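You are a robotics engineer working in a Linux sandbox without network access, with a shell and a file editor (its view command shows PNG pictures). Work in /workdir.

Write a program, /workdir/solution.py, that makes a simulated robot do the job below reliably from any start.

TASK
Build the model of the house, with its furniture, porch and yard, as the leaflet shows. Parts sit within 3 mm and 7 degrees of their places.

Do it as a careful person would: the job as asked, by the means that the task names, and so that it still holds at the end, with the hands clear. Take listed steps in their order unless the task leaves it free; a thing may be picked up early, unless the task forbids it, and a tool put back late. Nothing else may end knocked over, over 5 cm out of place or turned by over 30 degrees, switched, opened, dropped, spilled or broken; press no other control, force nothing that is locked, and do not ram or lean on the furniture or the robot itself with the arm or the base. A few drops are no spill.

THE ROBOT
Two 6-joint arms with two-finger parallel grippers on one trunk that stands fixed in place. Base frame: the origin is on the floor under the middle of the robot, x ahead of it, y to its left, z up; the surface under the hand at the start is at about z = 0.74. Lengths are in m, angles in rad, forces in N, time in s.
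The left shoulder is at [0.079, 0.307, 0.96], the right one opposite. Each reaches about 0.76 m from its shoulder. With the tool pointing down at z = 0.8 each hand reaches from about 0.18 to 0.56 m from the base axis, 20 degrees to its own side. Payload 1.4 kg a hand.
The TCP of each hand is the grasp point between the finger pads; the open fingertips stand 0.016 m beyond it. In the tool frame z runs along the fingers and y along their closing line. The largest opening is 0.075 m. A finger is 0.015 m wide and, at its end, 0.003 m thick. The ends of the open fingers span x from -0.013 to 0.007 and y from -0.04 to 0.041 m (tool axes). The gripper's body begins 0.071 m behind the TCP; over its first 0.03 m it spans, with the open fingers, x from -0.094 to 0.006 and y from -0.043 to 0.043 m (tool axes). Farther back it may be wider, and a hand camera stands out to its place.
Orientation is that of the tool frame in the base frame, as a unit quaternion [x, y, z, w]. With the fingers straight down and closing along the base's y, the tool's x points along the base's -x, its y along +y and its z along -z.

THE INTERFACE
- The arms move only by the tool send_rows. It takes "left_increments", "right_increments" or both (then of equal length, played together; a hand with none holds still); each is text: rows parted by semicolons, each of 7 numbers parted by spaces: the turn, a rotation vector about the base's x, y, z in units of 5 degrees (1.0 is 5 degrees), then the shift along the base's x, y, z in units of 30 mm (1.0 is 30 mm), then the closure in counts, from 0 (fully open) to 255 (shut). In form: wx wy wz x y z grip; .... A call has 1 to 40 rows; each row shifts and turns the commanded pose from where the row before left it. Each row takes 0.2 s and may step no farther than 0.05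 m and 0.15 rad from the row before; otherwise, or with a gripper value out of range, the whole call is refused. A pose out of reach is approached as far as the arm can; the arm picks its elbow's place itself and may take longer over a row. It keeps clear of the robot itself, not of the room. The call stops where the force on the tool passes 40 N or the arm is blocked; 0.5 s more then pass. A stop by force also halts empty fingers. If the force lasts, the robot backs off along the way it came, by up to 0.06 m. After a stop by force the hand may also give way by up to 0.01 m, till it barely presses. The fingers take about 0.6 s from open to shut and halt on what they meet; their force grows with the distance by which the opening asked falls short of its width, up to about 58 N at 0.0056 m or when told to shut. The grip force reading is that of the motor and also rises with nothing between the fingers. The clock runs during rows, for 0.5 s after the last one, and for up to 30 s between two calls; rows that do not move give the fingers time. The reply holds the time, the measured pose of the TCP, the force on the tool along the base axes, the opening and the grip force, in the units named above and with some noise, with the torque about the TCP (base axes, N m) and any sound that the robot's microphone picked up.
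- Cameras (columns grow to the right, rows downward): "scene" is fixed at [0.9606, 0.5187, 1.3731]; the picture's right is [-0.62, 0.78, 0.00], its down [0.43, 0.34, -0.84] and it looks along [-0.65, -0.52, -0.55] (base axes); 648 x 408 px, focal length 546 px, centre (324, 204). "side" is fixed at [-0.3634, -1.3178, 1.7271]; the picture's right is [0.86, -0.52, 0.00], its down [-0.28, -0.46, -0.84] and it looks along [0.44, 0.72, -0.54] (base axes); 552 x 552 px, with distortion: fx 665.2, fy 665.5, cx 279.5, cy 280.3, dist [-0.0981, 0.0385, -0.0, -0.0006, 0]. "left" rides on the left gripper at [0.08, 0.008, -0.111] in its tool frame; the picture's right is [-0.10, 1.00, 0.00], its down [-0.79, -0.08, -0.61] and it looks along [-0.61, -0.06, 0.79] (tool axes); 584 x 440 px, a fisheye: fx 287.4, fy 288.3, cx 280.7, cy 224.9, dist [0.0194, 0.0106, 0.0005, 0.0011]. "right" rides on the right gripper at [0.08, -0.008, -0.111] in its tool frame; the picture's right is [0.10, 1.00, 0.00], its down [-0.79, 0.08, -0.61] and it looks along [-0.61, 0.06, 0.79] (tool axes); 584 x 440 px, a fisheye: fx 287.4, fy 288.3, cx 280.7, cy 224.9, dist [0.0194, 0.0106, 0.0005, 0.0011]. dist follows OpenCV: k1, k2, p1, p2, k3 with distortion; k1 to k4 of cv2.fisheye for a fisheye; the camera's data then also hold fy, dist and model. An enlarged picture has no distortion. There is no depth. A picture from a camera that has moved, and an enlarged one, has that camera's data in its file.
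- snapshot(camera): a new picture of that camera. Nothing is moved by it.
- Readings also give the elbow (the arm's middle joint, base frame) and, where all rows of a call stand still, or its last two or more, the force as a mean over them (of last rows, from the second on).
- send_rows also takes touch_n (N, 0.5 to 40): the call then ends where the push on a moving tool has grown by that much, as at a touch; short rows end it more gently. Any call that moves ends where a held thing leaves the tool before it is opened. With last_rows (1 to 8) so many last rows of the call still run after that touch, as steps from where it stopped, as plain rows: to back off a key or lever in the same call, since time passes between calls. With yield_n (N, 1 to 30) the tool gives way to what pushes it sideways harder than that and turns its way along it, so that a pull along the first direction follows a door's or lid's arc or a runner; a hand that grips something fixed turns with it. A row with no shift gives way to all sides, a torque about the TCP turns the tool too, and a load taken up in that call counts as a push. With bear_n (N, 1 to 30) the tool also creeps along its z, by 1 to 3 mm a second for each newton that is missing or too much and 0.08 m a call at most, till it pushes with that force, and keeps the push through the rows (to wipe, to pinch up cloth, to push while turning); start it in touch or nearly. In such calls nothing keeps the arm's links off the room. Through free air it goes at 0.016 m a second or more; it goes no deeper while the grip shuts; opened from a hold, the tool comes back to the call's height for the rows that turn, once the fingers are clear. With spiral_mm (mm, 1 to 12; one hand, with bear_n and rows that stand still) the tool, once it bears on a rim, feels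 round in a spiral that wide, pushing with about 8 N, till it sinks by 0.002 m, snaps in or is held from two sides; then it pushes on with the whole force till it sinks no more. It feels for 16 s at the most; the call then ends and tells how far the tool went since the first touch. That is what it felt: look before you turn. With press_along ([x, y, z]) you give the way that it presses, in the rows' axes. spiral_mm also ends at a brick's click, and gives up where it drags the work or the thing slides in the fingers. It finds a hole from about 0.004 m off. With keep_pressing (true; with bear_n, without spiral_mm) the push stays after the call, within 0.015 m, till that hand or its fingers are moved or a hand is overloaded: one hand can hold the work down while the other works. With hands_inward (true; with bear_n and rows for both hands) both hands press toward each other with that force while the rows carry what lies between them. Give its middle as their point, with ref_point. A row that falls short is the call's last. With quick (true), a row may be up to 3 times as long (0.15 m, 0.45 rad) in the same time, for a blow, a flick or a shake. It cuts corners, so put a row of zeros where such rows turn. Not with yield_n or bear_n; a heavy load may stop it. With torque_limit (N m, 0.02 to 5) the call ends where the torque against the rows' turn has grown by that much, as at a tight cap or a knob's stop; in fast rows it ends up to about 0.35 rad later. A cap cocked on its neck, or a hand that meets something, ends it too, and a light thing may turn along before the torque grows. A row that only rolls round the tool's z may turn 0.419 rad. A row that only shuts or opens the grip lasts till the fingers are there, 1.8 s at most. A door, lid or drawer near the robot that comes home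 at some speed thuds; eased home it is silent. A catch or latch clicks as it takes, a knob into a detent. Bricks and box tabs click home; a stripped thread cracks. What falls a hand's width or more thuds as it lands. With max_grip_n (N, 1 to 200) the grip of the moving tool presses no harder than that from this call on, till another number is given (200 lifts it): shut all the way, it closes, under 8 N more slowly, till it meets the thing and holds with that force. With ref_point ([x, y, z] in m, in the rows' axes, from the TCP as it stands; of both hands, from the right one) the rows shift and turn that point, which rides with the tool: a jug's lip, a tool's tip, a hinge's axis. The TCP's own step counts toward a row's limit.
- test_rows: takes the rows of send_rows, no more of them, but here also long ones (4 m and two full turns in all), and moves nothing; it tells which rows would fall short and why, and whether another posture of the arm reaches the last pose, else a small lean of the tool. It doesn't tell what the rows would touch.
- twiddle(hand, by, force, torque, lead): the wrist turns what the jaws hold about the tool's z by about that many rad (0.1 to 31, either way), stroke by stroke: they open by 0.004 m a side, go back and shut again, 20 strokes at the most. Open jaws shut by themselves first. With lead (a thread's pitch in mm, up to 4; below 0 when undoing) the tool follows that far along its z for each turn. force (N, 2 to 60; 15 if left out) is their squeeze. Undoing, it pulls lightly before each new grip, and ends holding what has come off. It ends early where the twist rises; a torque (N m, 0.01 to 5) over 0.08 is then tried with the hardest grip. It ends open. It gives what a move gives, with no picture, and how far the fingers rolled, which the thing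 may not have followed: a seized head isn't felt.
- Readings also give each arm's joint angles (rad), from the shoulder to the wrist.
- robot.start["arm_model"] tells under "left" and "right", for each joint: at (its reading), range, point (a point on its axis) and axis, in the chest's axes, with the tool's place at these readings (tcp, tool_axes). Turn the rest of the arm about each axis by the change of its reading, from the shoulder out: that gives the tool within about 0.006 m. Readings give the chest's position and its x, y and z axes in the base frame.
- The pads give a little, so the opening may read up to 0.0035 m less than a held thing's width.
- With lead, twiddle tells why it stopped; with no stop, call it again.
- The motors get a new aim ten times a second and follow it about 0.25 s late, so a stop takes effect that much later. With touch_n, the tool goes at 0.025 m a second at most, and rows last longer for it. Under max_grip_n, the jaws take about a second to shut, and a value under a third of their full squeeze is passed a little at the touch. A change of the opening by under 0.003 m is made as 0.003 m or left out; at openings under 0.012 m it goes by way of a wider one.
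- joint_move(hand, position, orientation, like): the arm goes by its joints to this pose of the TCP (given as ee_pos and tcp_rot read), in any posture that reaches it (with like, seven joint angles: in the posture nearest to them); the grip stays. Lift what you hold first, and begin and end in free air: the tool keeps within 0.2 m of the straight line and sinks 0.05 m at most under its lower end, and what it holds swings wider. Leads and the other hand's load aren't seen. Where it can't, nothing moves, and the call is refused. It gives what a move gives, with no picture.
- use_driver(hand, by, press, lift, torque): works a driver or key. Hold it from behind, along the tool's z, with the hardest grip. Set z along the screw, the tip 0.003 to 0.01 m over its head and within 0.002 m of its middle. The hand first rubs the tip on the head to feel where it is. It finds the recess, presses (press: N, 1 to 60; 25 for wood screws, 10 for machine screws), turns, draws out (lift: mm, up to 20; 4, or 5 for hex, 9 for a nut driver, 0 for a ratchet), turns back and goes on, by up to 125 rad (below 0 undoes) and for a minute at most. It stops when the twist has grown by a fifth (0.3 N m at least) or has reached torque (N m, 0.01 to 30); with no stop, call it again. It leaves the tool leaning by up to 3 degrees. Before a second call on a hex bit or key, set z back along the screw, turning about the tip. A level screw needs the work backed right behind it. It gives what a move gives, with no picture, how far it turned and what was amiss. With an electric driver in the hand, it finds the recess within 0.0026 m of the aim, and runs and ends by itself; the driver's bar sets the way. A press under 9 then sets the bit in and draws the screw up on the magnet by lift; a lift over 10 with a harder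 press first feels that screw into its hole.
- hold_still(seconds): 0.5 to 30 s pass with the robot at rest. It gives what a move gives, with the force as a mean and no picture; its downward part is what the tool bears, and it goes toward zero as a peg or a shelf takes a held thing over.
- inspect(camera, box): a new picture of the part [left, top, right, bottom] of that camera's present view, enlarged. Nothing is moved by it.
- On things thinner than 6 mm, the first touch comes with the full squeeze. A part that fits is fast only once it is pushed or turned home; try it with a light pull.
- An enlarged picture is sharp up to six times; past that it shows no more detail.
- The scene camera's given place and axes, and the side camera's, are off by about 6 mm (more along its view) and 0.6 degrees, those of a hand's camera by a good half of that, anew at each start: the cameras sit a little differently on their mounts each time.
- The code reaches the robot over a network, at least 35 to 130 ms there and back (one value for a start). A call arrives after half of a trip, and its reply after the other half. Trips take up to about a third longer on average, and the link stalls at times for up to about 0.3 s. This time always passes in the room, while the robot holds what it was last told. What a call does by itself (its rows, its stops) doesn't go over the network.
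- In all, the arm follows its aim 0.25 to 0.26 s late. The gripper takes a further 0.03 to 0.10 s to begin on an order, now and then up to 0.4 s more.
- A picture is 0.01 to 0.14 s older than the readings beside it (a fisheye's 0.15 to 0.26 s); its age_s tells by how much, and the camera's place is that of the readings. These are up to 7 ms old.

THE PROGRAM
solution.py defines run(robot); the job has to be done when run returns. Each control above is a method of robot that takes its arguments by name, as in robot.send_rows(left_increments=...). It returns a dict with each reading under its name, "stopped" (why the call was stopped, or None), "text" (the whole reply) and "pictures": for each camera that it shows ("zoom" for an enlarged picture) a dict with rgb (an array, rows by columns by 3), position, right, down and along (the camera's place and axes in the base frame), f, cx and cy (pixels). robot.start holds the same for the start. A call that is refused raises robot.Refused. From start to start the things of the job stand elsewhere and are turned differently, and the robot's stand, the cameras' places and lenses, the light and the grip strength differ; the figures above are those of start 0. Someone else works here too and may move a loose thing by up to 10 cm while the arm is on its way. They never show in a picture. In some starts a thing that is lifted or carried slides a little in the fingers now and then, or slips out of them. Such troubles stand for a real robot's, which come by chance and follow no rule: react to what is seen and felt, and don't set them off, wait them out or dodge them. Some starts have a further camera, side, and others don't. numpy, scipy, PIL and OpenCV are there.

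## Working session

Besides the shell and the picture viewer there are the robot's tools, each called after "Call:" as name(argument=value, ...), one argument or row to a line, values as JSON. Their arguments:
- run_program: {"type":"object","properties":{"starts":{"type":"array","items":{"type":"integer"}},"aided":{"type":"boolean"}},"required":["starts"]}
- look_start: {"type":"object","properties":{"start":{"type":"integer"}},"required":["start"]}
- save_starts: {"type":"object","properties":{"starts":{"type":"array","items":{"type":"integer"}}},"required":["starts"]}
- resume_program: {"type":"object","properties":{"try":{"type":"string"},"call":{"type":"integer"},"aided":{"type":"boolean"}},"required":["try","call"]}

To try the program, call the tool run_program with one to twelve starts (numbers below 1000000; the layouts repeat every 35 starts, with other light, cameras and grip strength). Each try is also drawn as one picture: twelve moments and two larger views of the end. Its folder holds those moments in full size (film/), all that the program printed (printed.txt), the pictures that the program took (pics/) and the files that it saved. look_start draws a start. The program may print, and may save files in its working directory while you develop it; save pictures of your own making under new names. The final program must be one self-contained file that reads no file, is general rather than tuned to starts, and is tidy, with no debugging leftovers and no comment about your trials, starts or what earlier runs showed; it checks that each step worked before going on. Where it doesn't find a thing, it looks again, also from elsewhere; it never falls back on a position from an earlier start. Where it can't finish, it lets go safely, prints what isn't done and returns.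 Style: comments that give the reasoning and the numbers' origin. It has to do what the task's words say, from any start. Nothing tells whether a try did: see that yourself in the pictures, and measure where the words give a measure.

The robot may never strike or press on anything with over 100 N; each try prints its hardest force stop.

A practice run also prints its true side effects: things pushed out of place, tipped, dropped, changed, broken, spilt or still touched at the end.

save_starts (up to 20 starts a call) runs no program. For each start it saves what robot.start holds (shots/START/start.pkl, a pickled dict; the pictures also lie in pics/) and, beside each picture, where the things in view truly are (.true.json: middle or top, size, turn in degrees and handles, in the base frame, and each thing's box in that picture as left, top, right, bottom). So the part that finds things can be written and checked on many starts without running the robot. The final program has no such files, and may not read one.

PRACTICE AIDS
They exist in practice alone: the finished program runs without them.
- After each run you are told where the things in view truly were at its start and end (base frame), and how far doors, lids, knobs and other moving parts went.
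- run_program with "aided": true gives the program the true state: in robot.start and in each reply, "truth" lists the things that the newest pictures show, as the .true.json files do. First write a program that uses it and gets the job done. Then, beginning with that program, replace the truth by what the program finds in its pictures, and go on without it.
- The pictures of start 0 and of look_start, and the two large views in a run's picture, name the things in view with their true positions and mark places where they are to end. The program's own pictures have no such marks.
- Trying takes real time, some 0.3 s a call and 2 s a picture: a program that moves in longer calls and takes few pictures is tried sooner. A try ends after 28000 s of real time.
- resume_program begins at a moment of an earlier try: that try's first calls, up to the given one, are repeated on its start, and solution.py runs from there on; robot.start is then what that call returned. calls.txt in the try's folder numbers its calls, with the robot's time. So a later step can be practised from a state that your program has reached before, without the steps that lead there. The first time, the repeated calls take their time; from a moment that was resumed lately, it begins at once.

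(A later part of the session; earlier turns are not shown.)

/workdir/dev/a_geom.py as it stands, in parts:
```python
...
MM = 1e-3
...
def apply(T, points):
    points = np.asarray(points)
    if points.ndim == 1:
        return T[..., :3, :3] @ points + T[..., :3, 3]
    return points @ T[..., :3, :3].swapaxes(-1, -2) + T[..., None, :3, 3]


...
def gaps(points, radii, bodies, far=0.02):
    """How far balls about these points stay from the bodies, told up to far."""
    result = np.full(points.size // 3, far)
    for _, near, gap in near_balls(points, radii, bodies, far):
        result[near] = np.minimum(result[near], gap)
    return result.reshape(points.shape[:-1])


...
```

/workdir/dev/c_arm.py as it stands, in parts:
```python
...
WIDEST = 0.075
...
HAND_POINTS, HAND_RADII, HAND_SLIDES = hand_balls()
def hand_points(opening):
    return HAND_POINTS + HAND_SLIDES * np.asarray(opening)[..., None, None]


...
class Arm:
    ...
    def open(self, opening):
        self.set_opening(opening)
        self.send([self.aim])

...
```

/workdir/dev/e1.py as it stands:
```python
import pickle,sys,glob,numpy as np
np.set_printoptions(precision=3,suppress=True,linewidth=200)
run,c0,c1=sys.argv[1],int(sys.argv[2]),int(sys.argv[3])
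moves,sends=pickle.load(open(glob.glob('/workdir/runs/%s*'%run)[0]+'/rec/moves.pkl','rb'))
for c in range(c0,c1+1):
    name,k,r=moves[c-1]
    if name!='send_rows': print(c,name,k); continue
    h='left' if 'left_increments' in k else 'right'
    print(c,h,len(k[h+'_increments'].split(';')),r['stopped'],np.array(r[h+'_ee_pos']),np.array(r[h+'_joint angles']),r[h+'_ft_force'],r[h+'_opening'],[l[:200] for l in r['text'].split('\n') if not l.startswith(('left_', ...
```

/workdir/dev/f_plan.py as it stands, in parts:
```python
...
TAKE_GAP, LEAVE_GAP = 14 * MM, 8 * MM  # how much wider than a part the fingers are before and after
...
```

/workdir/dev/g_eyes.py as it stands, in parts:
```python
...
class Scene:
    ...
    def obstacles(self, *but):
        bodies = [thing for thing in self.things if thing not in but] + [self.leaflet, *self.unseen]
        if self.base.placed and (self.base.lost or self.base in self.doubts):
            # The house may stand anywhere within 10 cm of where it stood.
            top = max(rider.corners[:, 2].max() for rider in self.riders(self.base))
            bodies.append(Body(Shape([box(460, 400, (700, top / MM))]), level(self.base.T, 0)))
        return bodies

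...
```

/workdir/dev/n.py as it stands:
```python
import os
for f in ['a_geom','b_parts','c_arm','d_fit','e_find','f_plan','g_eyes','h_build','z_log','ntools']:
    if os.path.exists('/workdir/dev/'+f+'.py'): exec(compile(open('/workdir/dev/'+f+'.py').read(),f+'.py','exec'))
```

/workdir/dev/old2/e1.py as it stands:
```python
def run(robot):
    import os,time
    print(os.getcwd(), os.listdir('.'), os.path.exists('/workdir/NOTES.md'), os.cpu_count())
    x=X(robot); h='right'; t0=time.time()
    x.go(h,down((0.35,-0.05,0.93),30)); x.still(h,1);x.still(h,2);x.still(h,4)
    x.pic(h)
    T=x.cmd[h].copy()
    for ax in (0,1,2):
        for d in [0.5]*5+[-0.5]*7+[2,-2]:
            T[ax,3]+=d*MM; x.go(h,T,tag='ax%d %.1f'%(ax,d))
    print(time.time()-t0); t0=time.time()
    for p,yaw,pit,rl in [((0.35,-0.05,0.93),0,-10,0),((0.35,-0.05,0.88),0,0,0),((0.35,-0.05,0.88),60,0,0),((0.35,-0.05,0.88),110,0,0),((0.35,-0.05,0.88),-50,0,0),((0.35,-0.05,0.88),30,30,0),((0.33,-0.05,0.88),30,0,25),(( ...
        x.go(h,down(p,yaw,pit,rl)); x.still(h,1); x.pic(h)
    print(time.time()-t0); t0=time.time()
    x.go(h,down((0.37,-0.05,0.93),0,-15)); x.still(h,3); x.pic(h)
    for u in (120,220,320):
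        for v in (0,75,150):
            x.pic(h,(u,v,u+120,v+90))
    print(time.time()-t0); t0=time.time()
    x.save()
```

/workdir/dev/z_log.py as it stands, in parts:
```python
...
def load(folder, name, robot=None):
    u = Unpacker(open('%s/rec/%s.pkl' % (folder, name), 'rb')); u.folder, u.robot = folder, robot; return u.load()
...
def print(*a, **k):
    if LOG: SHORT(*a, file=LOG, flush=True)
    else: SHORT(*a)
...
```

Call:
run_program(
  starts=[177,183,185,195,197,199,200,202],
)

```text
start 177: the program ran to its end; ended at 2260 s after 966 calls; force stops 0; side effects: none; picture: runs/036_start177/film.png
truly, at the start (base frame, m): model lawn base middle [0.315, -0.026, 0.76], turned 89.0 degrees; brick doorway wall middle [0.245, 0.2, 0.788], turned -90.0 degrees; long brick wall middle [0.335, 0.2, 0.788], turned -90.0 degrees; short brick wall middle [0.44, 0.135, 0.788], turned 0.0 degrees; short brick wall middle [0.44, 0.225, 0.788], turned 0.0 degrees; long blue wall middle [0.2, 0.2, 0.788], turned -90.0 degrees; long blue wall middle [0.29, 0.2, 0.788], turned -90.0 degrees; short blue wall middle [0.44, 0.18, 0.788], turned 0.0 degrees; short blue wall middle [0.44, 0.27, 0.788], turned 0.0 degrees; tiny dining table middle [0.245, 0.427, 0.753], turned 68.0 degrees; tiny sofa middle [0.316, 0.378, 0.764], turned -40.0 degrees; tiny bed middle [0.407, 0.44, 0.755], turned 161.0 degrees; porch column middle [0.47, -0.44, 0.785], turned -90.0 degrees; porch column middle [0.26, -0.44, 0.785], turned -90.0 degrees; porch roof middle [0.507, 0.326, 0.761], turned 28.0 degrees; model tree middle [0.315, -0.44, 0.786], turned -90.0 degrees
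truly, at the end (base frame, m): model lawn base middle [0.315, -0.026, 0.76], turned 89.0 degrees; brick doorway wall middle [0.339, -0.026, 0.798], turned -91.0 degrees; long brick wall middle [0.234, -0.025, 0.798], turned -91.0 degrees; short brick wall middle [0.289, 0.046, 0.798], turned -1.0 degrees; short brick wall middle [0.286, -0.097, 0.798], turned -1.0 degrees; long blue wall middle [0.236, -0.025, 0.871], turned -91.0 degrees; long blue wall middle [0.34, -0.026, 0.871], turned -91.0 degrees; short blue wall middle [0.289, 0.047, 0.871], turned -1.0 degrees; short blue wall middle [0.287, -0.098, 0.871], turned -1.0 degrees; tiny dining table middle [0.288, 0.006, 0.778], turned 89.0 degrees; tiny sofa middle [0.274, -0.054, 0.778], turned 89.0 degrees; tiny bed middle [0.288, 0.017, 0.851], turned 90.0 degrees; porch column middle [0.367, -0.046, 0.795], turned -1.0 degrees; porch column middle [0.367, -0.008, 0.795], turned -91.0 degrees; porch roof middle [0.367, -0.027, 0.833], turned -91.0 degrees; model tree middle [0.255, 0.083, 0.796], turned 24.0 degrees
seated 20 worst [2.3 4.4] confirms 13
time 2073 calls 966 mem 438

start 183: the program ran to its end; ended at 2294 s after 1010 calls; force stops 0; side effects: none; picture: runs/036_start183/film.png
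truly, at the start (base frame, m): model lawn base middle [0.345, -0.1, 0.76], turned -90.0 degrees; brick doorway wall middle [0.245, 0.15, 0.788], turned -90.0 degrees; long brick wall middle [0.335, 0.15, 0.788], turned -90.0 degrees; short brick wall middle [0.44, 0.085, 0.788], turned 0.0 degrees; short brick wall middle [0.44, 0.175, 0.788], turned 0.0 degrees; long blue wall middle [0.2, 0.15, 0.788], turned -90.0 degrees; long blue wall middle [0.29, 0.15, 0.788], turned -90.0 degrees; short blue wall middle [0.44, 0.13, 0.788], turned 0.0 degrees; short blue wall middle [0.44, 0.22, 0.788], turned 0.0 degrees; tiny dining table middle [0.244, 0.336, 0.764], turned -38.0 degrees; tiny sofa middle [0.3, 0.29, 0.764], turned -90.0 degrees; tiny bed middle [0.536, 0.344, 0.755], turned -152.0 degrees; porch column middle [0.47, -0.49, 0.785], turned -90.0 degrees; porch column middle [0.26, -0.49, 0.785], turned -90.0 degrees; porch roof middle [0.414, 0.386, 0.752], turned -45.0 degrees; model tree middle [0.315, -0.49, 0.786], turned -90.0 degrees
truly, at the end (base frame, m): model lawn base middle [0.345, -0.1, 0.76], turned -90.0 degrees; brick doorway wall middle [0.321, -0.101, 0.798], turned -90.0 degrees; long brick wall middle [0.425, -0.1, 0.798], turned -90.0 degrees; short brick wall middle [0.373, -0.172, 0.798], turned 0.0 degrees; short brick wall middle [0.373, -0.028, 0.798], turned 0.0 degrees; long blue wall middle [0.425, -0.1, 0.871], turned -90.0 degrees; long blue wall middle [0.321, -0.1, 0.871], turned -90.0 degrees; short blue wall middle [0.374, -0.171, 0.871], turned 0.0 degrees; short blue wall middle [0.374, -0.028, 0.871], turned 0.0 degrees; tiny dining table middle [0.373, -0.132, 0.778], turned -90.0 degrees; tiny sofa middle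 [0.385, -0.072, 0.778], turned -90.0 degrees; tiny bed middle [0.374, -0.141, 0.851], turned -90.0 degrees; porch column middle [0.293, -0.119, 0.795], turned 90.0 degrees; porch column middle [0.293, -0.081, 0.795], turned 0.0 degrees; porch roof middle [0.294, -0.1, 0.833], turned -90.0 degrees; model tree middle [0.279, 0.0, 0.796], turned 71.0 degrees
seated 20 worst [1.6 2.6] confirms 9
time 2071 calls 1010 mem 441

start 185: the program ran to its end; ended at 2379 s after 1012 calls; force stops 0; side effects: none; picture: runs/036_start185/film.png
truly, at the start (base frame, m): model lawn base middle [0.445, -0.1, 0.76], turned -90.0 degrees; brick doorway wall middle [0.345, 0.15, 0.788], turned -90.0 degrees; long brick wall middle [0.435, 0.15, 0.788], turned -90.0 degrees; short brick wall middle [0.54, 0.085, 0.788], turned 0.0 degrees; short brick wall middle [0.54, 0.175, 0.788], turned 0.0 degrees; long blue wall middle [0.3, 0.15, 0.788], turned -90.0 degrees; long blue wall middle [0.39, 0.15, 0.788], turned -90.0 degrees; short blue wall middle [0.54, 0.13, 0.788], turned 0.0 degrees; short blue wall middle [0.54, 0.22, 0.788], turned 0.0 degrees; tiny dining table middle [0.315, 0.285, 0.764], turned -90.0 degrees; tiny sofa middle [0.379, 0.359, 0.761], turned -97.0 degrees; tiny bed middle [0.585, 0.38, 0.755], turned -50.0 degrees; porch column middle [0.57, -0.49, 0.785], turned -90.0 degrees; porch column middle [0.36, -0.49, 0.785], turned -90.0 degrees; porch roof middle [0.608, 0.265, 0.761], turned -36.0 degrees; model tree middle [0.418, -0.46, 0.782], turned 0.0 degrees
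truly, at the end (base frame, m): model lawn base middle [0.445, -0.1, 0.76], turned -90.0 degrees; brick doorway wall middle [0.421, -0.1, 0.798], turned -90.0 degrees; long brick wall middle [0.525, -0.1, 0.798], turned -90.0 degrees; short brick wall middle [0.473, -0.172, 0.798], turned 0.0 degrees; short brick wall middle [0.473, -0.028, 0.798], turned 0.0 degrees; long blue wall middle [0.526, -0.101, 0.871], turned -90.0 degrees; long blue wall middle [0.421, -0.1, 0.871], turned -90.0 degrees; short blue wall middle [0.473, -0.173, 0.871], turned 0.0 degrees; short blue wall middle [0.474, -0.029, 0.871], turned 0.0 degrees; tiny dining table middle [0.473, -0.132, 0.778], turned -90.0 degrees; tiny sofa middle [0.485, -0.072, 0.778], turned -90.0 degrees; tiny bed middle [0.474, -0.143, 0.851], turned -89.0 degrees; porch column middle [0.393, -0.119, 0.795], turned -90.0 degrees; porch column middle [0.393, -0.081, 0.795], turned 0.0 degrees; porch roof middle [0.392, -0.1, 0.833], turned -90.0 degrees; model tree middle [0.379, 0.0, 0.796], turned -163.0 degrees
TROUBLE c646 step 14 the bed does not show before the right hand
seated 20 worst [2.  2.8] confirms 12
time 1999 calls 1012 mem 430

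start 195: the program ran to its end; ended at 5744 s after 1724 calls; force stops 0; side effects: none; picture: runs/036_start195/film.png
truly, at the start (base frame, m): model lawn base middle [0.345, -0.05, 0.76], turned -90.0 degrees; brick doorway wall middle [0.245, 0.2, 0.788], turned -90.0 degrees; long brick wall middle [0.335, 0.2, 0.788], turned -90.0 degrees; short brick wall middle [0.44, 0.135, 0.788], turned 0.0 degrees; short brick wall middle [0.44, 0.225, 0.788], turned 0.0 degrees; long blue wall middle [0.2, 0.2, 0.788], turned -90.0 degrees; long blue wall middle [0.29, 0.2, 0.788], turned -90.0 degrees; short blue wall middle [0.44, 0.18, 0.788], turned 0.0 degrees; short blue wall middle [0.44, 0.27, 0.788], turned 0.0 degrees; tiny dining table middle [0.215, 0.335, 0.764], turned -90.0 degrees; tiny sofa middle [0.469, 0.435, 0.752], turned 50.0 degrees; tiny bed middle [0.483, 0.301, 0.764], turned -95.0 degrees; porch column middle [0.47, -0.44, 0.785], turned -90.0 degrees; porch column middle [0.26, -0.44, 0.785], turned -90.0 degrees; porch roof middle [0.34, 0.437, 0.752], turned -128.0 degrees; model tree middle [0.316, -0.413, 0.782], turned -126.0 degrees
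truly, at the end (base frame, m): model lawn base middle [0.345, -0.05, 0.76], turned -90.0 degrees; brick doorway wall middle [0.321, -0.05, 0.798], turned -90.0 degrees; long brick wall middle [0.425, -0.051, 0.798], turned -90.0 degrees; short brick wall middle [0.373, -0.122, 0.798], turned 0.0 degrees; short brick wall middle [0.373, 0.053, 0.774], turned 0.0 degrees; long blue wall middle [0.186, 0.2, 0.787], turned -90.0 degrees; long blue wall middle [0.258, 0.201, 0.764], turned -89.0 degrees; short blue wall middle [0.472, 0.212, 0.764], turned -27.0 degrees; short blue wall middle [0.449, 0.305, 0.76], turned 2.0 degrees; tiny dining table middle [0.373, -0.082, 0.778], turned -90.0 degrees; tiny sofa middle [0.385, -0.022, 0.778], turned -90.0 degrees; tiny bed middle [0.356, 0.204, 0.786], turned -76.0 degrees; porch column middle [0.29, -0.069, 0.795], turned 90.0 degrees; porch column middle [0.29, -0.031, 0.795], turned 0.0 degrees; porch roof middle [0.284, -0.05, 0.833], turned 90.0 degrees; model tree middle [0.283, 0.053, 0.796], turned 48.0 degrees
TROUBLE c696 step 15 the long blue wall does not show before the left hand
TROUBLE c808 step 1 not found: lawn base
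TROUBLE c905 step 1 not found: lawn base
  !! call 921 stopped in row 10 (left hand): the held thing left the tool; the commanded pose is now the measured one []
TROUBLE c921 step 1 the left arm stopped: stopped in row 10 (left hand): the held thing left the tool; the commanded pose is now the measured one
TROUBLE c1021 step 1 not found: lawn base
TROUBLE c1081 step 1 not found: lawn base
TROUBLE c1141 step 1 not found: lawn base
TROUBLE c1199 step 1 not found: lawn base
TROUBLE c1261 step 1 not found: lawn base
TROUBLE c1317 step 1 not found: lawn base
TROUBLE c1377 step 1 not found: lawn base
TROUBLE c1432 step 1 not found: lawn base
TROUBLE c1493 step 1 not found: lawn base
TROUBLE c1553 step 1 not found: lawn base
TROUBLE c1607 step 1 not found: lawn base
TROUBLE c1663 step 1 not found: lawn base
TROUBLE c1722 step 1 not found: lawn base
seated 0 worst [0 0] confirms 65
time 4316 calls 1724 mem 550

start 197: the program ran to its end; ended at 2194 s after 948 calls; force stops 0; side effects: none; picture: runs/036_start197/film.png
truly, at the start (base frame, m): model lawn base middle [0.353, -0.06, 0.76], turned -87.0 degrees; brick doorway wall middle [0.245, 0.2, 0.788], turned -90.0 degrees; long brick wall middle [0.335, 0.2, 0.788], turned -90.0 degrees; short brick wall middle [0.44, 0.135, 0.788], turned 0.0 degrees; short brick wall middle [0.44, 0.225, 0.788], turned 0.0 degrees; long blue wall middle [0.2, 0.2, 0.788], turned -90.0 degrees; long blue wall middle [0.29, 0.2, 0.788], turned -90.0 degrees; short blue wall middle [0.44, 0.18, 0.788], turned 0.0 degrees; short blue wall middle [0.44, 0.27, 0.788], turned 0.0 degrees; tiny dining table middle [0.215, 0.335, 0.764], turned -90.0 degrees; tiny sofa middle [0.477, 0.364, 0.764], turned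 -41.0 degrees; tiny bed middle [0.354, 0.352, 0.764], turned 25.0 degrees; porch column middle [0.47, -0.44, 0.785], turned -90.0 degrees; porch column middle [0.26, -0.44, 0.785], turned -90.0 degrees; porch roof middle [0.357, 0.416, 0.757], turned -179.0 degrees; model tree middle [0.315, -0.44, 0.786], turned -90.0 degrees
truly, at the end (base frame, m): model lawn base middle [0.353, -0.06, 0.76], turned -87.0 degrees; brick doorway wall middle [0.329, -0.062, 0.798], turned -87.0 degrees; long brick wall middle [0.433, -0.055, 0.798], turned -87.0 degrees; short brick wall middle [0.385, -0.13, 0.798], turned 3.0 degrees; short brick wall middle [0.377, 0.013, 0.798], turned 3.0 degrees; long blue wall middle [0.434, -0.056, 0.871], turned -87.0 degrees; long blue wall middle [0.33, -0.062, 0.871], turned -87.0 degrees; short blue wall middle [0.386, -0.13, 0.871], turned 3.0 degrees; short blue wall middle [0.378, 0.014, 0.871], turned 3.0 degrees; porch column middle [0.302, -0.082, 0.795], turned 93.0 degrees; porch column middle [0.3, -0.044, 0.795], turned 93.0 degrees; porch roof middle [0.301, -0.063, 0.833], turned 93.0 degrees; model tree middle [0.281, 0.036, 0.796], turned -41.0 degrees; model tree middle [0.421, -0.165, 0.796], turned -155.0 degrees; tiny yard sign middle [0.288, -0.152, 0.787], turned -87.0 degrees; model upper story deck middle [0.382, -0.058, 0.86], turned -87.0 degrees
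seated 20 worst [1.8 2.4] confirms 8
time 1971 calls 948 mem 441

start 199: the program ran to its end; ended at 2237 s after 958 calls; force stops 0; side effects: none; picture: runs/036_start199/film.png
truly, at the start (base frame, m): model lawn base middle [0.345, -0.05, 0.76], turned -90.0 degrees; brick doorway wall middle [0.245, 0.2, 0.788], turned -90.0 degrees; long brick wall middle [0.335, 0.2, 0.788], turned -90.0 degrees; short brick wall middle [0.44, 0.135, 0.788], turned 0.0 degrees; short brick wall middle [0.44, 0.225, 0.788], turned 0.0 degrees; long blue wall middle [0.2, 0.2, 0.788], turned -90.0 degrees; long blue wall middle [0.29, 0.2, 0.788], turned -90.0 degrees; short blue wall middle [0.44, 0.18, 0.788], turned 0.0 degrees; short blue wall middle [0.44, 0.27, 0.788], turned 0.0 degrees; tiny dining table middle [0.235, 0.354, 0.764], turned 38.0 degrees; tiny sofa middle [0.329, 0.368, 0.764], turned -76.0 degrees; tiny bed middle [0.537, 0.334, 0.759], turned 125.0 degrees; porch column middle [0.47, -0.44, 0.785], turned -90.0 degrees; porch column middle [0.26, -0.44, 0.785], turned -90.0 degrees; porch roof middle [0.472, 0.437, 0.752], turned -31.0 degrees; model tree middle [0.315, -0.44, 0.786], turned -90.0 degrees
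truly, at the end (base frame, m): model lawn base middle [0.345, -0.05, 0.76], turned -90.0 degrees; brick doorway wall middle [0.321, -0.05, 0.798], turned -90.0 degrees; long brick wall middle [0.425, -0.05, 0.798], turned -90.0 degrees; short brick wall middle [0.373, -0.122, 0.798], turned 0.0 degrees; short brick wall middle [0.373, 0.022, 0.798], turned 0.0 degrees; long blue wall middle [0.426, -0.05, 0.871], turned -90.0 degrees; long blue wall middle [0.321, -0.05, 0.871], turned -90.0 degrees; short blue wall middle [0.373, -0.122, 0.871], turned 0.0 degrees; short blue wall middle [0.374, 0.023, 0.871], turned 0.0 degrees; tiny dining table middle [0.373, -0.082, 0.778], turned 90.0 degrees; tiny sofa middle [0.385, -0.022, 0.778], turned -90.0 degrees; tiny bed middle [0.374, -0.092, 0.851], turned -90.0 degrees; porch column middle [0.293, -0.069, 0.795], turned 90.0 degrees; porch column middle [0.293, -0.031, 0.795], turned 0.0 degrees; porch roof middle [0.293, -0.05, 0.833], turned -90.0 degrees; model tree middle [0.407, -0.158, 0.796], turned -159.0 degrees
TROUBLE c200 step 4 the right arm has no free way
TROUBLE c200 step 4 the right arm has no free way
 RESEAT c733 upper_flo 1.4 0.1
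seated 20 worst [1.7 2.8] confirms 10
time 1988 calls 958 mem 385

start 200: the program ran to its end; ended at 2584 s after 1062 calls; force stops 0; side effects: none; picture: runs/036_start200/film.png
truly, at the start (base frame, m): model lawn base middle [0.345, -0.05, 0.76], turned -90.0 degrees; brick doorway wall middle [0.245, 0.2, 0.788], turned -90.0 degrees; long brick wall middle [0.335, 0.2, 0.788], turned -90.0 degrees; short brick wall middle [0.44, 0.135, 0.788], turned 0.0 degrees; short brick wall middle [0.44, 0.225, 0.788], turned 0.0 degrees; long blue wall middle [0.2, 0.2, 0.788], turned -90.0 degrees; long blue wall middle [0.29, 0.2, 0.788], turned -90.0 degrees; short blue wall middle [0.44, 0.18, 0.788], turned 0.0 degrees; short blue wall middle [0.44, 0.27, 0.788], turned 0.0 degrees; tiny dining table middle [0.215, 0.335, 0.764], turned -90.0 degrees; tiny sofa middle [0.376, 0.334, 0.764], turned -17.0 degrees; tiny bed middle [0.262, 0.438, 0.755], turned 27.0 degrees; porch column middle [0.47, -0.44, 0.785], turned -90.0 degrees; porch column middle [0.26, -0.44, 0.785], turned -90.0 degrees; porch roof middle [0.528, 0.382, 0.759], turned -19.0 degrees; model tree middle [0.315, -0.44, 0.786], turned -90.0 degrees
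truly, at the end (base frame, m): model lawn base middle [0.345, -0.05, 0.76], turned -90.0 degrees; brick doorway wall middle [0.321, -0.05, 0.798], turned -90.0 degrees; long brick wall middle [0.425, -0.05, 0.798], turned -90.0 degrees; short brick wall middle [0.373, -0.122, 0.798], turned 0.0 degrees; short brick wall middle [0.373, 0.022, 0.798], turned 0.0 degrees; long blue wall middle [0.426, -0.051, 0.871], turned -90.0 degrees; long blue wall middle [0.322, -0.05, 0.871], turned -90.0 degrees; short blue wall middle [0.374, -0.123, 0.871], turned 0.0 degrees; short blue wall middle [0.374, 0.022, 0.871], turned 0.0 degrees; tiny dining table middle [0.373, -0.082, 0.778], turned -90.0 degrees; tiny sofa middle [0.385, -0.022, 0.778], turned -90.0 degrees; tiny bed middle [0.374, -0.092, 0.851], turned -90.0 degrees; porch column middle [0.293, -0.069, 0.795], turned 90.0 degrees; porch column middle [0.293, -0.031, 0.795], turned 0.0 degrees; porch roof middle [0.293, -0.05, 0.833], turned -90.0 degrees; model tree middle [0.279, 0.05, 0.796], turned -40.0 degrees
 RESEAT c374 long_bric 4.2 6.4
TROUBLE c378 step 8 the right arm stopped: a pose was out of reach
 RESEAT c402 long_bric 4.4 6.6
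seated 20 worst [2.  2.7] confirms 16
time 2285 calls 1062 mem 386

start 202: the program ran to its end; ended at 2584 s after 1041 calls; force stops 0; side effects: none; picture: runs/036_start202/film.png
truly, at the start (base frame, m): model lawn base middle [0.345, -0.05, 0.76], turned -90.0 degrees; brick doorway wall middle [0.245, 0.2, 0.788], turned -90.0 degrees; long brick wall middle [0.335, 0.2, 0.788], turned -90.0 degrees; short brick wall middle [0.44, 0.135, 0.788], turned 0.0 degrees; short brick wall middle [0.44, 0.225, 0.788], turned 0.0 degrees; long blue wall middle [0.2, 0.2, 0.788], turned -90.0 degrees; long blue wall middle [0.29, 0.2, 0.788], turned -90.0 degrees; short blue wall middle [0.44, 0.18, 0.788], turned 0.0 degrees; short blue wall middle [0.44, 0.27, 0.788], turned 0.0 degrees; tiny dining table middle [0.22, 0.435, 0.755], turned 151.0 degrees; tiny sofa middle [0.326, 0.363, 0.764], turned 134.0 degrees; tiny bed middle [0.541, 0.378, 0.755], turned 64.0 degrees; porch column middle [0.47, -0.44, 0.785], turned -90.0 degrees; porch column middle [0.26, -0.44, 0.785], turned -90.0 degrees; porch roof middle [0.373, 0.438, 0.752], turned 49.0 degrees; model tree middle [0.322, -0.418, 0.782], turned -30.0 degrees
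truly, at the end (base frame, m): model lawn base middle [0.345, -0.05, 0.76], turned -90.0 degrees; brick doorway wall middle [0.321, -0.05, 0.798], turned -90.0 degrees; long brick wall middle [0.425, -0.05, 0.798], turned -90.0 degrees; short brick wall middle [0.373, -0.122, 0.798], turned 0.0 degrees; short brick wall middle [0.373, 0.022, 0.798], turned 0.0 degrees; long blue wall middle [0.425, -0.051, 0.871], turned -90.0 degrees; long blue wall middle [0.321, -0.051, 0.871], turned -90.0 degrees; short blue wall middle [0.373, -0.123, 0.871], turned 0.0 degrees; short blue wall middle [0.373, 0.021, 0.871], turned 0.0 degrees; tiny sofa middle [0.385, -0.022, 0.778], turned -89.0 degrees; tiny bed middle [0.374, -0.093, 0.851], turned -91.0 degrees; porch column middle [0.293, -0.069, 0.795], turned 90.0 degrees; porch column middle [0.293, -0.031, 0.795], turned 90.0 degrees; porch roof middle [0.293, -0.05, 0.833], turned -90.0 degrees; model tree middle [0.279, 0.05, 0.796], turned 57.0 degrees; model tree middle [0.407, -0.158, 0.796], turned -161.0 degrees
 RESEAT c602 long_bric 4.5 6.5
TROUBLE c768 step 16 the right arm stopped: a pose was out of reach
seated 20 worst [1.3 2.5] confirms 13
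time 2214 calls 1041 mem 439
```

```bash
cd /workdir/dev; ./pl 036_start195 560 930 | uniq | cut -c1-170 | head -70
```

```text
INSPECT c570
T585 r upper_flo L10 shut 31.8 35.3 [0 0 0 0.1 -0.1 -0.2]
P593 r upper_flo L10 m 0.4 0.1 [0.1 -0.2 -0.1 -0.4 -0.8 11.8] [0.1 0.2 -0.1 0.5 1.3 2.2] [0 -0.1 0 0.3 -0.1 0.3]
INSPECT c615
T634 l bed L9 shut 48.3 34.4 [0.2 -0.2 0 1.2 0.2 -0.7]
P642 l bed SPOT L10 m 0.8 1.4 [1.3 1.3 0.2 -2.4 0.1 22 ] [0.3 0.3 -0.3 0.9 0 5.2] [0.6 1.2 0.2 0.4 -0.4 0.4]
T657 l bed L19 shut 48.3 34.7 [0.4 -0.1 -0.1 -0.4 -0.7 0.4]
P666 l bed L20 m 0.6 1.1 [0.4 -2.1 -0.4 -0.7 0.5 11.4] [-0.4 0 0.2 -0.3 0.1 3.2] [0.2 -0.7 0.8 0.2 0.2 0.1]
T694 l long_blue L10
  ! c696 step 15 the long blue wall does not show before the left hand
  confirm long_blue 0.14 [-138.9 112.4 -0.7 -16 58.8 61.4] NOT THERE
  confirm short_blu 0.13 [165.4 -64.2 17.4 -37.3 -31 61.8] NOT THERE
  confirm lawn_base 0.14 [-2.2 1.8 -0.1 -0.1 -1.3 -0.6] NOT THERE
  confirm short_blu 0.09 [56.7 82.1 -55.2 33.1 41.2 49.5] NOT THERE
  confirm roof 0.57 [0.1 -0.4 0.1 -0.3 0.7 0.1] there
  confirm long_blue 0.40 [0 -0.4 0 0.3 -0.1 0.3] there
  confirm short_blu 0.36 [-2.5 0.6 -0.4 -0.6 -0.1 2.8] there
  confirm short_blu 0.36 [-0.4 1.3 0.3 0.1 -2.1 1.9] there
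  ! c808 step 1 not found: lawn base
  confirm long_blue 0.19 [-176.7 -15 7.5 -34.6 -32.3 49.3] NOT THERE
  confirm long_blue 0.14 [-81.4 65 74.5 -24.9 -63.1 -1.8] NOT THERE
  confirm long_blue 0.23 [-137.8 -1.6 111.7 84.3 -0.1 4.6] NOT THERE
  confirm long_blue 0.36 [-1 0.9 0.8 0.4 -2.2 3.3] there
  confirm long_blue 0.40 [0.4 -0.2 0 -1.4 1 -1.3] there
  ! c905 step 1 not found: lawn base
  confirm roof 0.56 [-0.1 0.1 -0.1 0 0 0.1] there
  confirm long_blue 0.29 [-2.5 11.1 12.1 -54.4 -10.7 -17.9] there
  confirm long_blue 0.20 [72.3 -65.9 -77.7 -83 -65.6 66.1] NOT THERE
  confirm short_blu
  ! c921 step 1 the left arm stopped: stopped in row 10 (left hand): the held thing left the tool; the commanded pose is now the measured one
  confirm short_blu 0.72 [-0.3 -0.9 -0.3 -0.3 2.2 -1.4] there
  confirm short_blu 0.76 [1.3 0.4 2.4 9.3 4.7 -1.8] there
```

View /workdir/runs/036_start195/film.png

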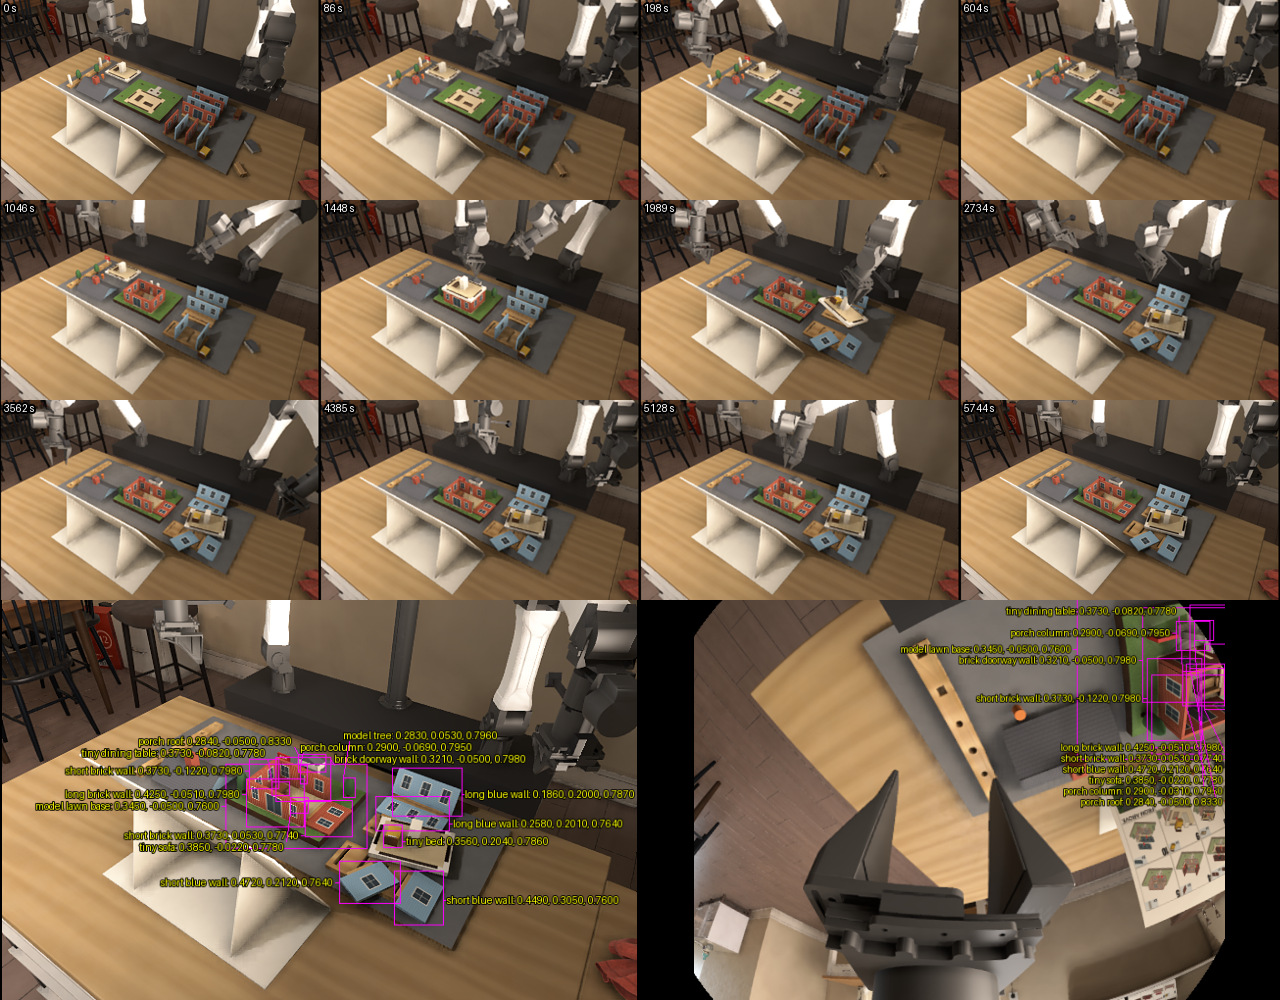

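```bash
cd /workdir/dev; ./lg 036_start195 657 700 | cut -c1-190; python3 e1.py 036_start195 682 697 | cut -c1-220
```

```text
  m128 c657 p[246, 247] ok 1.0s bed 0.71/523 | cam[0.1 0 0 0.1 0.3 -0.4] cam[0 0 0 -0.1 0 0 ] bed[1.3 0.2 0.4 -0.1 0.5 0.4]
     rel [0.6 1.2 0.2 0.4 -0.4 0.4]
  result [0.6 1.2 0.2 0.4 -0.4 0.4] misfit 0.8 1.4
STEP c657 t1371 mem 439
 TAKE c657 left bed (352.9 358.4 756.6 yaw -57.3 lean 1.3) width 48.3 lean 19 [0 0 9]
   travel left 2 2.8s [-0.1 -0.1 -0.1 -0.4 0.2 -1 ]
  m129 c660 p[248] ok 0.3s bed 0.70/182 | cam[0 -0.1 0.3 0 0.4 0.5] bed[0.4 0.7 0 -0.7 0.4 0.1]
   glide c661 38 [-0.2 0.3 0.2 -3 0.6 -0.8] lead [10 14 -9 -8 2 2] F [-1 -1 0]
   fix c662 4 [-0.1 -0.1 0.1 1.1 1 0.5] lead [11 10 -8 -9 3 0] F [0 1 0]
   fix c663 2 [0 0 0.1 0.8 0.8 0.5] lead [12 3 1 -11 4 0] F [2 0 0]
   fix c664 1 [-0.1 -0.1 -0.2 -0.8 -0.1 -0.6] lead [13 2 -5 -7 6 6] F [1 1 0]
   shut 48.3 34.7 [0.4 -0.1 -0.1 -0.4 -0.7 0.4]
   glide c666 19 [-0.1 0.3 0 0.1 0 -2.2] lead [10 -3 -12 6 -1 2] F [-1 0 -2]
STEP c666 t1379 mem 439
 PUT c666 left bed seat (362.6 -107.2 844.5 yaw -89.6 lean 0.2) lean 20
   travel left 6 14.8s [-0.2 -0.2 0.2 0.4 -3.4 4.6]
   travel right 3 7.0s [-0.1 0.2 -0.5 -1.2 -0.1 0.7]
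   fixed 0.71 [0 0.1 0 2.6 0.7 0.1]
   fixed 0.71 [0 0 0 0.1 0 0.1]
  m130 c678 p[249, 250, 251] ok 2.0s lawn_base 0.68/84 bed 0.69/393 | cam[0.1 -0.1 -0.1 0 0 0 ] cam[0.1 0.1 0.2 0.2 0.4 0.1] cam[-0.1 -0.1 -0.1 -0.8 -0.2 -0.3] bed[0.5 0.2 0.1 -1 0 -0.6]
     rel [0 0.2 -0.1 4.4 -0.6 72.9]
   fix c679 7 [0.6 0.3 -0.1 -1.1 -2 -3.8] lead [-10 8 -31 9 -14 -21] F [3 -1 0]
   glide c680 52 [-0.3 -0.1 -0.3 1.7 0 2 ] lead [-7 12 -24 5 -9 -13] F [1 -1 0]
   fix c681 3 [-0.1 0.1 0.2 0.9 1 0.1] lead [-4 16 -28 7 -1 -11] F [0 1 0]
   fixed 0.71 [0 0 0.1 -1.1 0.4 -0.7]
   fixed 0.71 [0 0 0 0 -0.1 -0.1]
  m131 c684 p[252, 253, 254] ok 3.5s lawn_base 0.71/138 bed 0.69/264 | cam[-0.1 0 0 -0.1 0 0.1] cam[0.1 0 0 -0.1 0 -0.1] cam[0 0 0 -0.7 0.4 -1 ] bed[0.1 -1.9 0.9 -0.1 0 0.4]
     rel [0.4 -2.1 -0.4 -0.7 0.5 11.4]
   fix c685 1 [-0.9 -0.1 0 2.2 -0.6 1.7] lead [-1 15 -21 10 2 -11] F [-3 3 -2]
   fix c686 3 [-0.3 0 -0.1 0.7 0.1 0.6] lead [-1 15 -21 9 4 -8] F [-1 2 -1]
   glide c687 10 [-0.2 0 -0.1 -0.9 0 0.9] lead [-1 21 -24 6 7 -8] F [-1 0 1]
   fixed 0.71 [0 0.1 0 2.5 -0.4 -0.9]
   fixed 0.71 [0 0 0 0 0 0]
  m132 c690 p[255, 256, 257] ok 1.1s lawn_base 0.69/151 bed 0.66/185 | cam[0 0 0 0.3 0.3 0.1] cam[0.1 0 0 0 -0.1 0 ] cam[0 -0.1 0 -2.5 0.2 0.5] bed[0.4 0.2 0.5 -0.1 0 -0.3]
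     rel [-0.4 0 0.2 -0.3 0.1 3.2]
   glide c692 45 [0.1 -0.4 0.1 -0.3 -2.3 -0.4] lead [-7 6 -22 19 -10 -20] F [1 -2 0]
  m133 c694 p[258, 259] ok 0.8s lawn_base 0.51/8 bed 0.72/223 | cam[0.1 0 -0.1 -0.3 0.1 0.2] cam[0 0 0 0 -0.1 0 ] bed[0.2 -0.7 0.6 0.5 0.2 0.1]
     rel [0.2 -0.7 0.8 0.2 0.2 0.1]
  result [0.2 -0.7 0.8 0.2 0.2 0.1] misfit 0.6 1.1
STEP c694 t1431 mem 439
 TAKE c694 left long_blue (278.1 184.3 761.1 yaw 90.3 lean 0.1) width 6.0 lean 10 [0 0 46]
   travel left 1 9.8s [-0.1 -0.2 -0.3 1.2 0.4 2.8]
  m134 c696 p[260] FAILED 1.4s lawn_base 0.50/87 short_blu 0.38/156 long_blue 0.23/66 | cam[0 0.1 -0.1 -0.5 0 0.1] long_blue[-0.2 0.1 1.8 3.4 -0.5 -0.2]
TROUBLE c696 step 15 the long blue wall does not show before the left hand
STEP c696 t1443 mem 439
 confirm long_blue (278.1 184.3 761.1 yaw 90.3 lean 0.1)
   travel left 3 11.1s [-0.2 0.3 0 2.4 0.8 1.3]
   locate 0.40 -> 0.45 [0 0 0 0 0 0]
  m135 c700 p[261] ok 3.6s lawn_base 0.54/154 upper_flo 0.34/184 | cam[0 0.2 0.2 -0.3 0 -0.4] DOUBT short_blu:0.27
   travel left 1 5.3s [0.7 -1.8 -0.5 4.7 1 -6.7]
682 inspect {'camera': 'left', 'box': [174, 87, 394, 307]}
683 inspect {'camera': 'right', 'box': [217, 81, 315, 178]}
684 inspect {'camera': 'scene', 'box': [221, 114, 329, 222]}
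685 left 7 None [ 0.371 -0.096  0.882] [ 0.871  0.82   0.     1.058  0.956  1.323 -0.609] [-3.4, 3.1, -1.5] 0.0483 ["left joints allow a turn about the tool's z of: [1.396, -2.793]"]
686 left 2 None [ 0.37  -0.095  0.88 ] [ 0.876  0.826  0.     1.052  0.967  1.328 -0.609] [-0.8, 1.9, -1.0] 0.0483 ["left joints allow a turn about the tool's z of: [1.396, -2.793]"]
687 left 5 None [ 0.368 -0.096  0.871] [ 0.878  0.826  0.     1.089  0.929  1.33  -0.606] [-1.1, 0.5, 0.6] 0.0483 ["left joints allow a turn about the tool's z of: [1.396, -2.793]"]
688 inspect {'camera': 'left', 'box': [173, 92, 394, 313]}
689 inspect {'camera': 'right', 'box': [219, 78, 316, 176]}
690 inspect {'camera': 'scene', 'box': [221, 115, 329, 223]}
691 left 2 None [ 0.368 -0.096  0.869] [ 0.88   0.831  0.     1.089  0.929  1.333 -0.606] [-0.7, 1.7, -0.1] 0.057 ["left joints allow a turn about the tool's z of: [1.396, -2.793]"]
692 left 12 None [ 0.369 -0.064  0.901] [ 0.838  0.703  0.     1.182  0.969  1.33  -0.644] [1.3, -2.5, 0.5] 0.057 ["left joints allow a turn about the tool's z of: [1.396, -2.793]"]
693 inspect {'camera': 'left', 'box': [200, 107, 371, 278]}
694 inspect {'camera': 'right', 'box': [220, 78, 317, 175]}
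695 left 29 None [0.288 0.206 0.861] [ 0.414 -0.01   0.     2.307  0.738  1.372 -1.107] [0.8, -1.6, 0.9] 0.0311 ["left joints allow a turn about the tool's z of: [0.873, -3.491]"]
696 snapshot {'camera': 'left'}
697 right 34 None [ 0.247 -0.426  0.982] [-0.597 -0.042  0.     1.855  1.293  1.566  0.002] [-1.7, 0.3, -0.7] 0.0567 ["right joints allow a turn about the tool's z of: [2.094, -2.094]"]
```

```bash
cd /workdir/dev; cat > k8.py <<'E'
exec(open('n.py').read())
import re
rows=[]
for d in sorted(sum([glob.glob('/workdir/runs/%s_*'%r) for r in sys.argv[1:]],[])):
    L=open(d+'/log.txt').read().split('\n')
    for i,l in enumerate(L):
        m=re.match(r' TAKE c(\d+) (\w+) (\w+) .* width ([\d.]+)',l)
        if m and L[i-1].startswith('STEP'):
            try: sc=load(d,'s%04d'%int(m[1]))
            except Exception as e: continue
            arm=sc.arms[m[2]=='right']; new=min(float(m[4])*MM+TAKE_GAP,WIDEST)
            sweep=np.linspace(arm.opening,new,9); f=HAND_SLIDES[:,1]!=0
            g=gaps(apply(arm.hand.T,hand_points(sweep)[:,f]),HAND_RADII[f],sc.obstacles()).min(1)
            rows.append((g.min()*1e3,g[0]*1e3,os.path.basename(d),m[1],m[2],m[3],arm.opening*1e3,new*1e3))
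print(len(rows),np.histogram([r[0] for r in rows],[-99,-3,0,2,4,6,10,15,99])[0])
for r in sorted(rows)[:28]: print('%.1f (%.1f) %s c%s %s %s %.0f->%.0f'%r)
E
python3 k8.py 032 033 034 036; grep -n "^SHOWN\|GONE *=\|GONE,\|PLAIN" d_fit.py | head -4
```

```text
867 [  2   1   1  11  42  38  68 704]
-7.8 (10.2) 036_start195 c694 left long_blue 57->20
-6.1 (4.8) 033_start48 c184 left doorway_w 74->20
-2.1 (10.5) 033_start105 c643 left long_blue 57->20
1.8 (1.8) 033_start14 c482 right tree 44->40
2.2 (2.2) 033_start103 c361 right column 34->24
2.8 (8.3) 033_start14 c135 left table 74->40
3.1 (8.3) 032_start70 c227 left long_bric 30->20
3.3 (8.5) 033_start105 c221 left long_bric 30->20
3.6 (8.8) 032_start38 c266 left long_bric 30->20
3.7 (8.7) 032_start38 c848 left short_blu 30->20
3.8 (8.9) 036_start199 c200 left long_bric 30->20
3.8 (8.9) 036_start199 c200 left long_bric 30->20
3.8 (8.9) 036_start199 c200 left long_bric 30->20
3.8 (9.0) 032_start63 c206 left long_bric 30->20
3.8 (3.8) 032_start39 c514 right tree 38->40
4.1 (9.3) 036_start197 c221 left long_bric 30->20
4.1 (6.0) 032_start71 c767 left short_blu 30->20
4.1 (6.0) 032_start71 c767 left short_blu 30->20
4.1 (6.0) 032_start71 c767 left short_blu 30->20
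4.1 (6.0) 032_start71 c767 left short_blu 30->20
4.1 (6.0) 032_start71 c767 left short_blu 30->20
4.1 (6.0) 032_start71 c767 left short_blu 30->20
4.1 (6.0) 032_start71 c767 left short_blu 30->20
4.1 (6.0) 032_start71 c767 left short_blu 30->20
4.1 (6.0) 032_start71 c767 left short_blu 30->20
4.1 (6.0) 032_start71 c767 left short_blu 30->20
4.1 (6.0) 032_start71 c767 left short_blu 30->20
4.1 (6.0) 032_start71 c767 left short_blu 30->20
9:PLAIN, SHOWN, UNTOLD, GONE = 0.62, 0.47, 0.42, 0.31
264:        if shown > PLAIN:
```

```bash
cd /workdir/dev; ./pl 036_start200 200 430 | uniq | cut -c1-170; echo; ./pl 036_start202 520 800 | uniq | cut -c1-170
```

```text
P206 l long_bric L20 m 0.3 0.2 [0.2 -0.2 0 0.7 0.6 11 ] [0.2 0 -0.1 0 0.2 1.4] [-0.2 0 0 -0.1 -0.4 0.1]
T230 l short_bri L30 shut 5.3 31.6 [-0.1 0 0.3 0.3 0.5 0 ]
P238 l short_bri L30 m 0.2 0.5 [-0.5 0 -0.3 -0.1 -1.3 8.7] [-0.2 0.2 0.3 0.8 -0.4 0.8] [0.1 -0.1 0.4 0 0.2 0.1]
T294 l short_bri L10 shut 5.3 32.4 [0.1 0.1 -0.2 -0.8 0.3 -2.5]
P301 l short_bri L10 m 0.5 0.3 [-0.1 0.2 0.1 0.1 0 12 ] [-0.1 0 -0.3 0.3 0 1.1] [0.1 0.1 -0.3 0.4 0 -0.1]
T331 r column L0 shut 9.2 34.8 [0 0.1 0.3 -0.8 -0.3 -1.1]
P338 r column L0 m 0.4 0.3 [-0.2 -0.2 -0.1 -0.1 -0.8 12.1] [-0.1 0 0.2 0 -0.5 2.5] [-0.2 -0.2 -0.2 0.4 -0.4 -0.1]
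  confirm long_bric 0.34 [0.1 7.9 0.1 -0.1 -0.2 0.5] there seated
  confirm long_bric 0.41 [-0.2 -1.6 -0.3 1.3 0 -0.1] there seated
RESEAT c374 long_bric 4.2 6.4 m 4.9 7.3 [7.3 -0.3 -0.3 -0.1 -1.3 1 ]
  ! c378 step 8 the right arm stopped: a pose was out of reach
  confirm long_bric 0.44 [-0.2 -0.6 0.2 -0.2 -0.1 -0.3] there seated
  confirm sofa 0.33 [0.5 0.3 0.6 0 0 0.4] there seated
  confirm long_bric 0.35 [-0.1 0.4 0.1 -0.4 -0.1 -0.1] there seated
RESEAT c402 long_bric 4.4 6.6 shut 5.3 30.9 [0 -0.2 0.1 -0.4 -0.6 1.5] m 0.4 0.1 [7.3 -0.2 -0.2 0 -1 0.7] [7.5 -0.2 0.1 -0.2 -0.1 0.9] [0 0 -0.1 -0.3 -0.3 0 ]
T421 r column L0 shut 9.2 33.4 [0 -0.3 0 1.2 0 -1.1]
P428 r column L0 m 0.3 0.6 [-0.2 0.1 -0.1 0.3 -0.9 9.9] [-0.1 0.7 0.2 -0.6 -0.2 1.2] [-0.1 -0.6 -0.1 0.1 -0.3 -0.1]

T541 r tree L0 shut 24.8 32.3 [-0.1 0 0.2 -0.3 -0.4 -0.7]
P550 r tree L0 m 0.6 0.2 [0.2 -0.1 -0.2 -0.3 0.4 11.5] [-0.2 -0.1 0.2 0 -0.3 2.6] [0 -0.2 -1 0 -0.3 0.4]
INSPECT c573
  confirm long_bric 0.33 [0.1 8 0.6 0 0.1 -1.8] there seated
  confirm long_bric 0.36 [0 -0.2 -0.1 0.1 0 0 ] there seated
RESEAT c602 long_bric 4.5 6.5 shut 5.3 36.2 [0 0.1 -0.2 0.1 0.3 0.7] m 0.5 0.1 [7.6 -0.1 -0.1 -0.1 -0.8 0.7] [8 -0.1 0.2 0 -0.1 0.7] [0 0 -0.1 0.3 -0.3 0 ]
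T621 r upper_flo L10 shut 31.7 34.1 [0.1 -0.1 -0.1 0.6 -0.2 0 ]
P633 r upper_flo L10 m 0.8 0.1 [0 0.1 0 0 -1.3 11.5] [0 0.1 -0.1 -0.3 -0.9 2.5] [0.1 0 0 0.8 -0.1 0.2]
INSPECT c660
T675 l bed L9 shut 48.3 33.4 [0 0.2 -0.2 -0.5 1 0.2]
P680 l bed SPOT L10 m 1.6 2.2 [0.3 1.8 1.1 -0.8 1.8 62.2] [0.4 0.5 0.1 0.5 -0.5 4.3] [0.4 2.2 0 1.3 0.6 0.2]
T698 r bed L2 shut 48.3 33.2 [0.1 0.1 0 0.4 0.9 -0.6]
P706 r bed L0 m 0.5 1.7 [0 0.1 0.6 -0.6 0.4 12.7] [0.4 3.1 0.2 0.4 0.7 2.3] [0.6 -1.4 -0.6 -0.1 0.5 0 ]
T730 l long_blue L10 shut 5.3 34.2 [-0.1 0 0.1 -0.1 -0.2 0 ]
P738 l long_blue L10 m 0.7 0.2 [-0.2 0.6 -0.1 -1.4 -1 9.9] [0.2 0.1 -0.1 0 -0.2 0.8] [0.2 0.1 0.1 0.1 -0.1 0.2]
T764 r long_blue L10
  ! c768 step 16 the right arm stopped: a pose was out of reach
T769 l long_blue L0 shut 5.3 33.8 [0.2 0 -0.2 0.1 1.1 -0.7]
P777 l long_blue SPOT L1 m 0.9 0.8 [-0.2 0.1 -0.2 -0.7 -0.7 12.5] [-0.1 0.3 0.1 -0.3 0.3 3.4] [0.8 0.1 -0.1 -0.1 1.2 0 ]
T800 r long_blue L20 shut 5.3 35.0 [0.3 -0.1 0 0.1 0.3 1 ]
```

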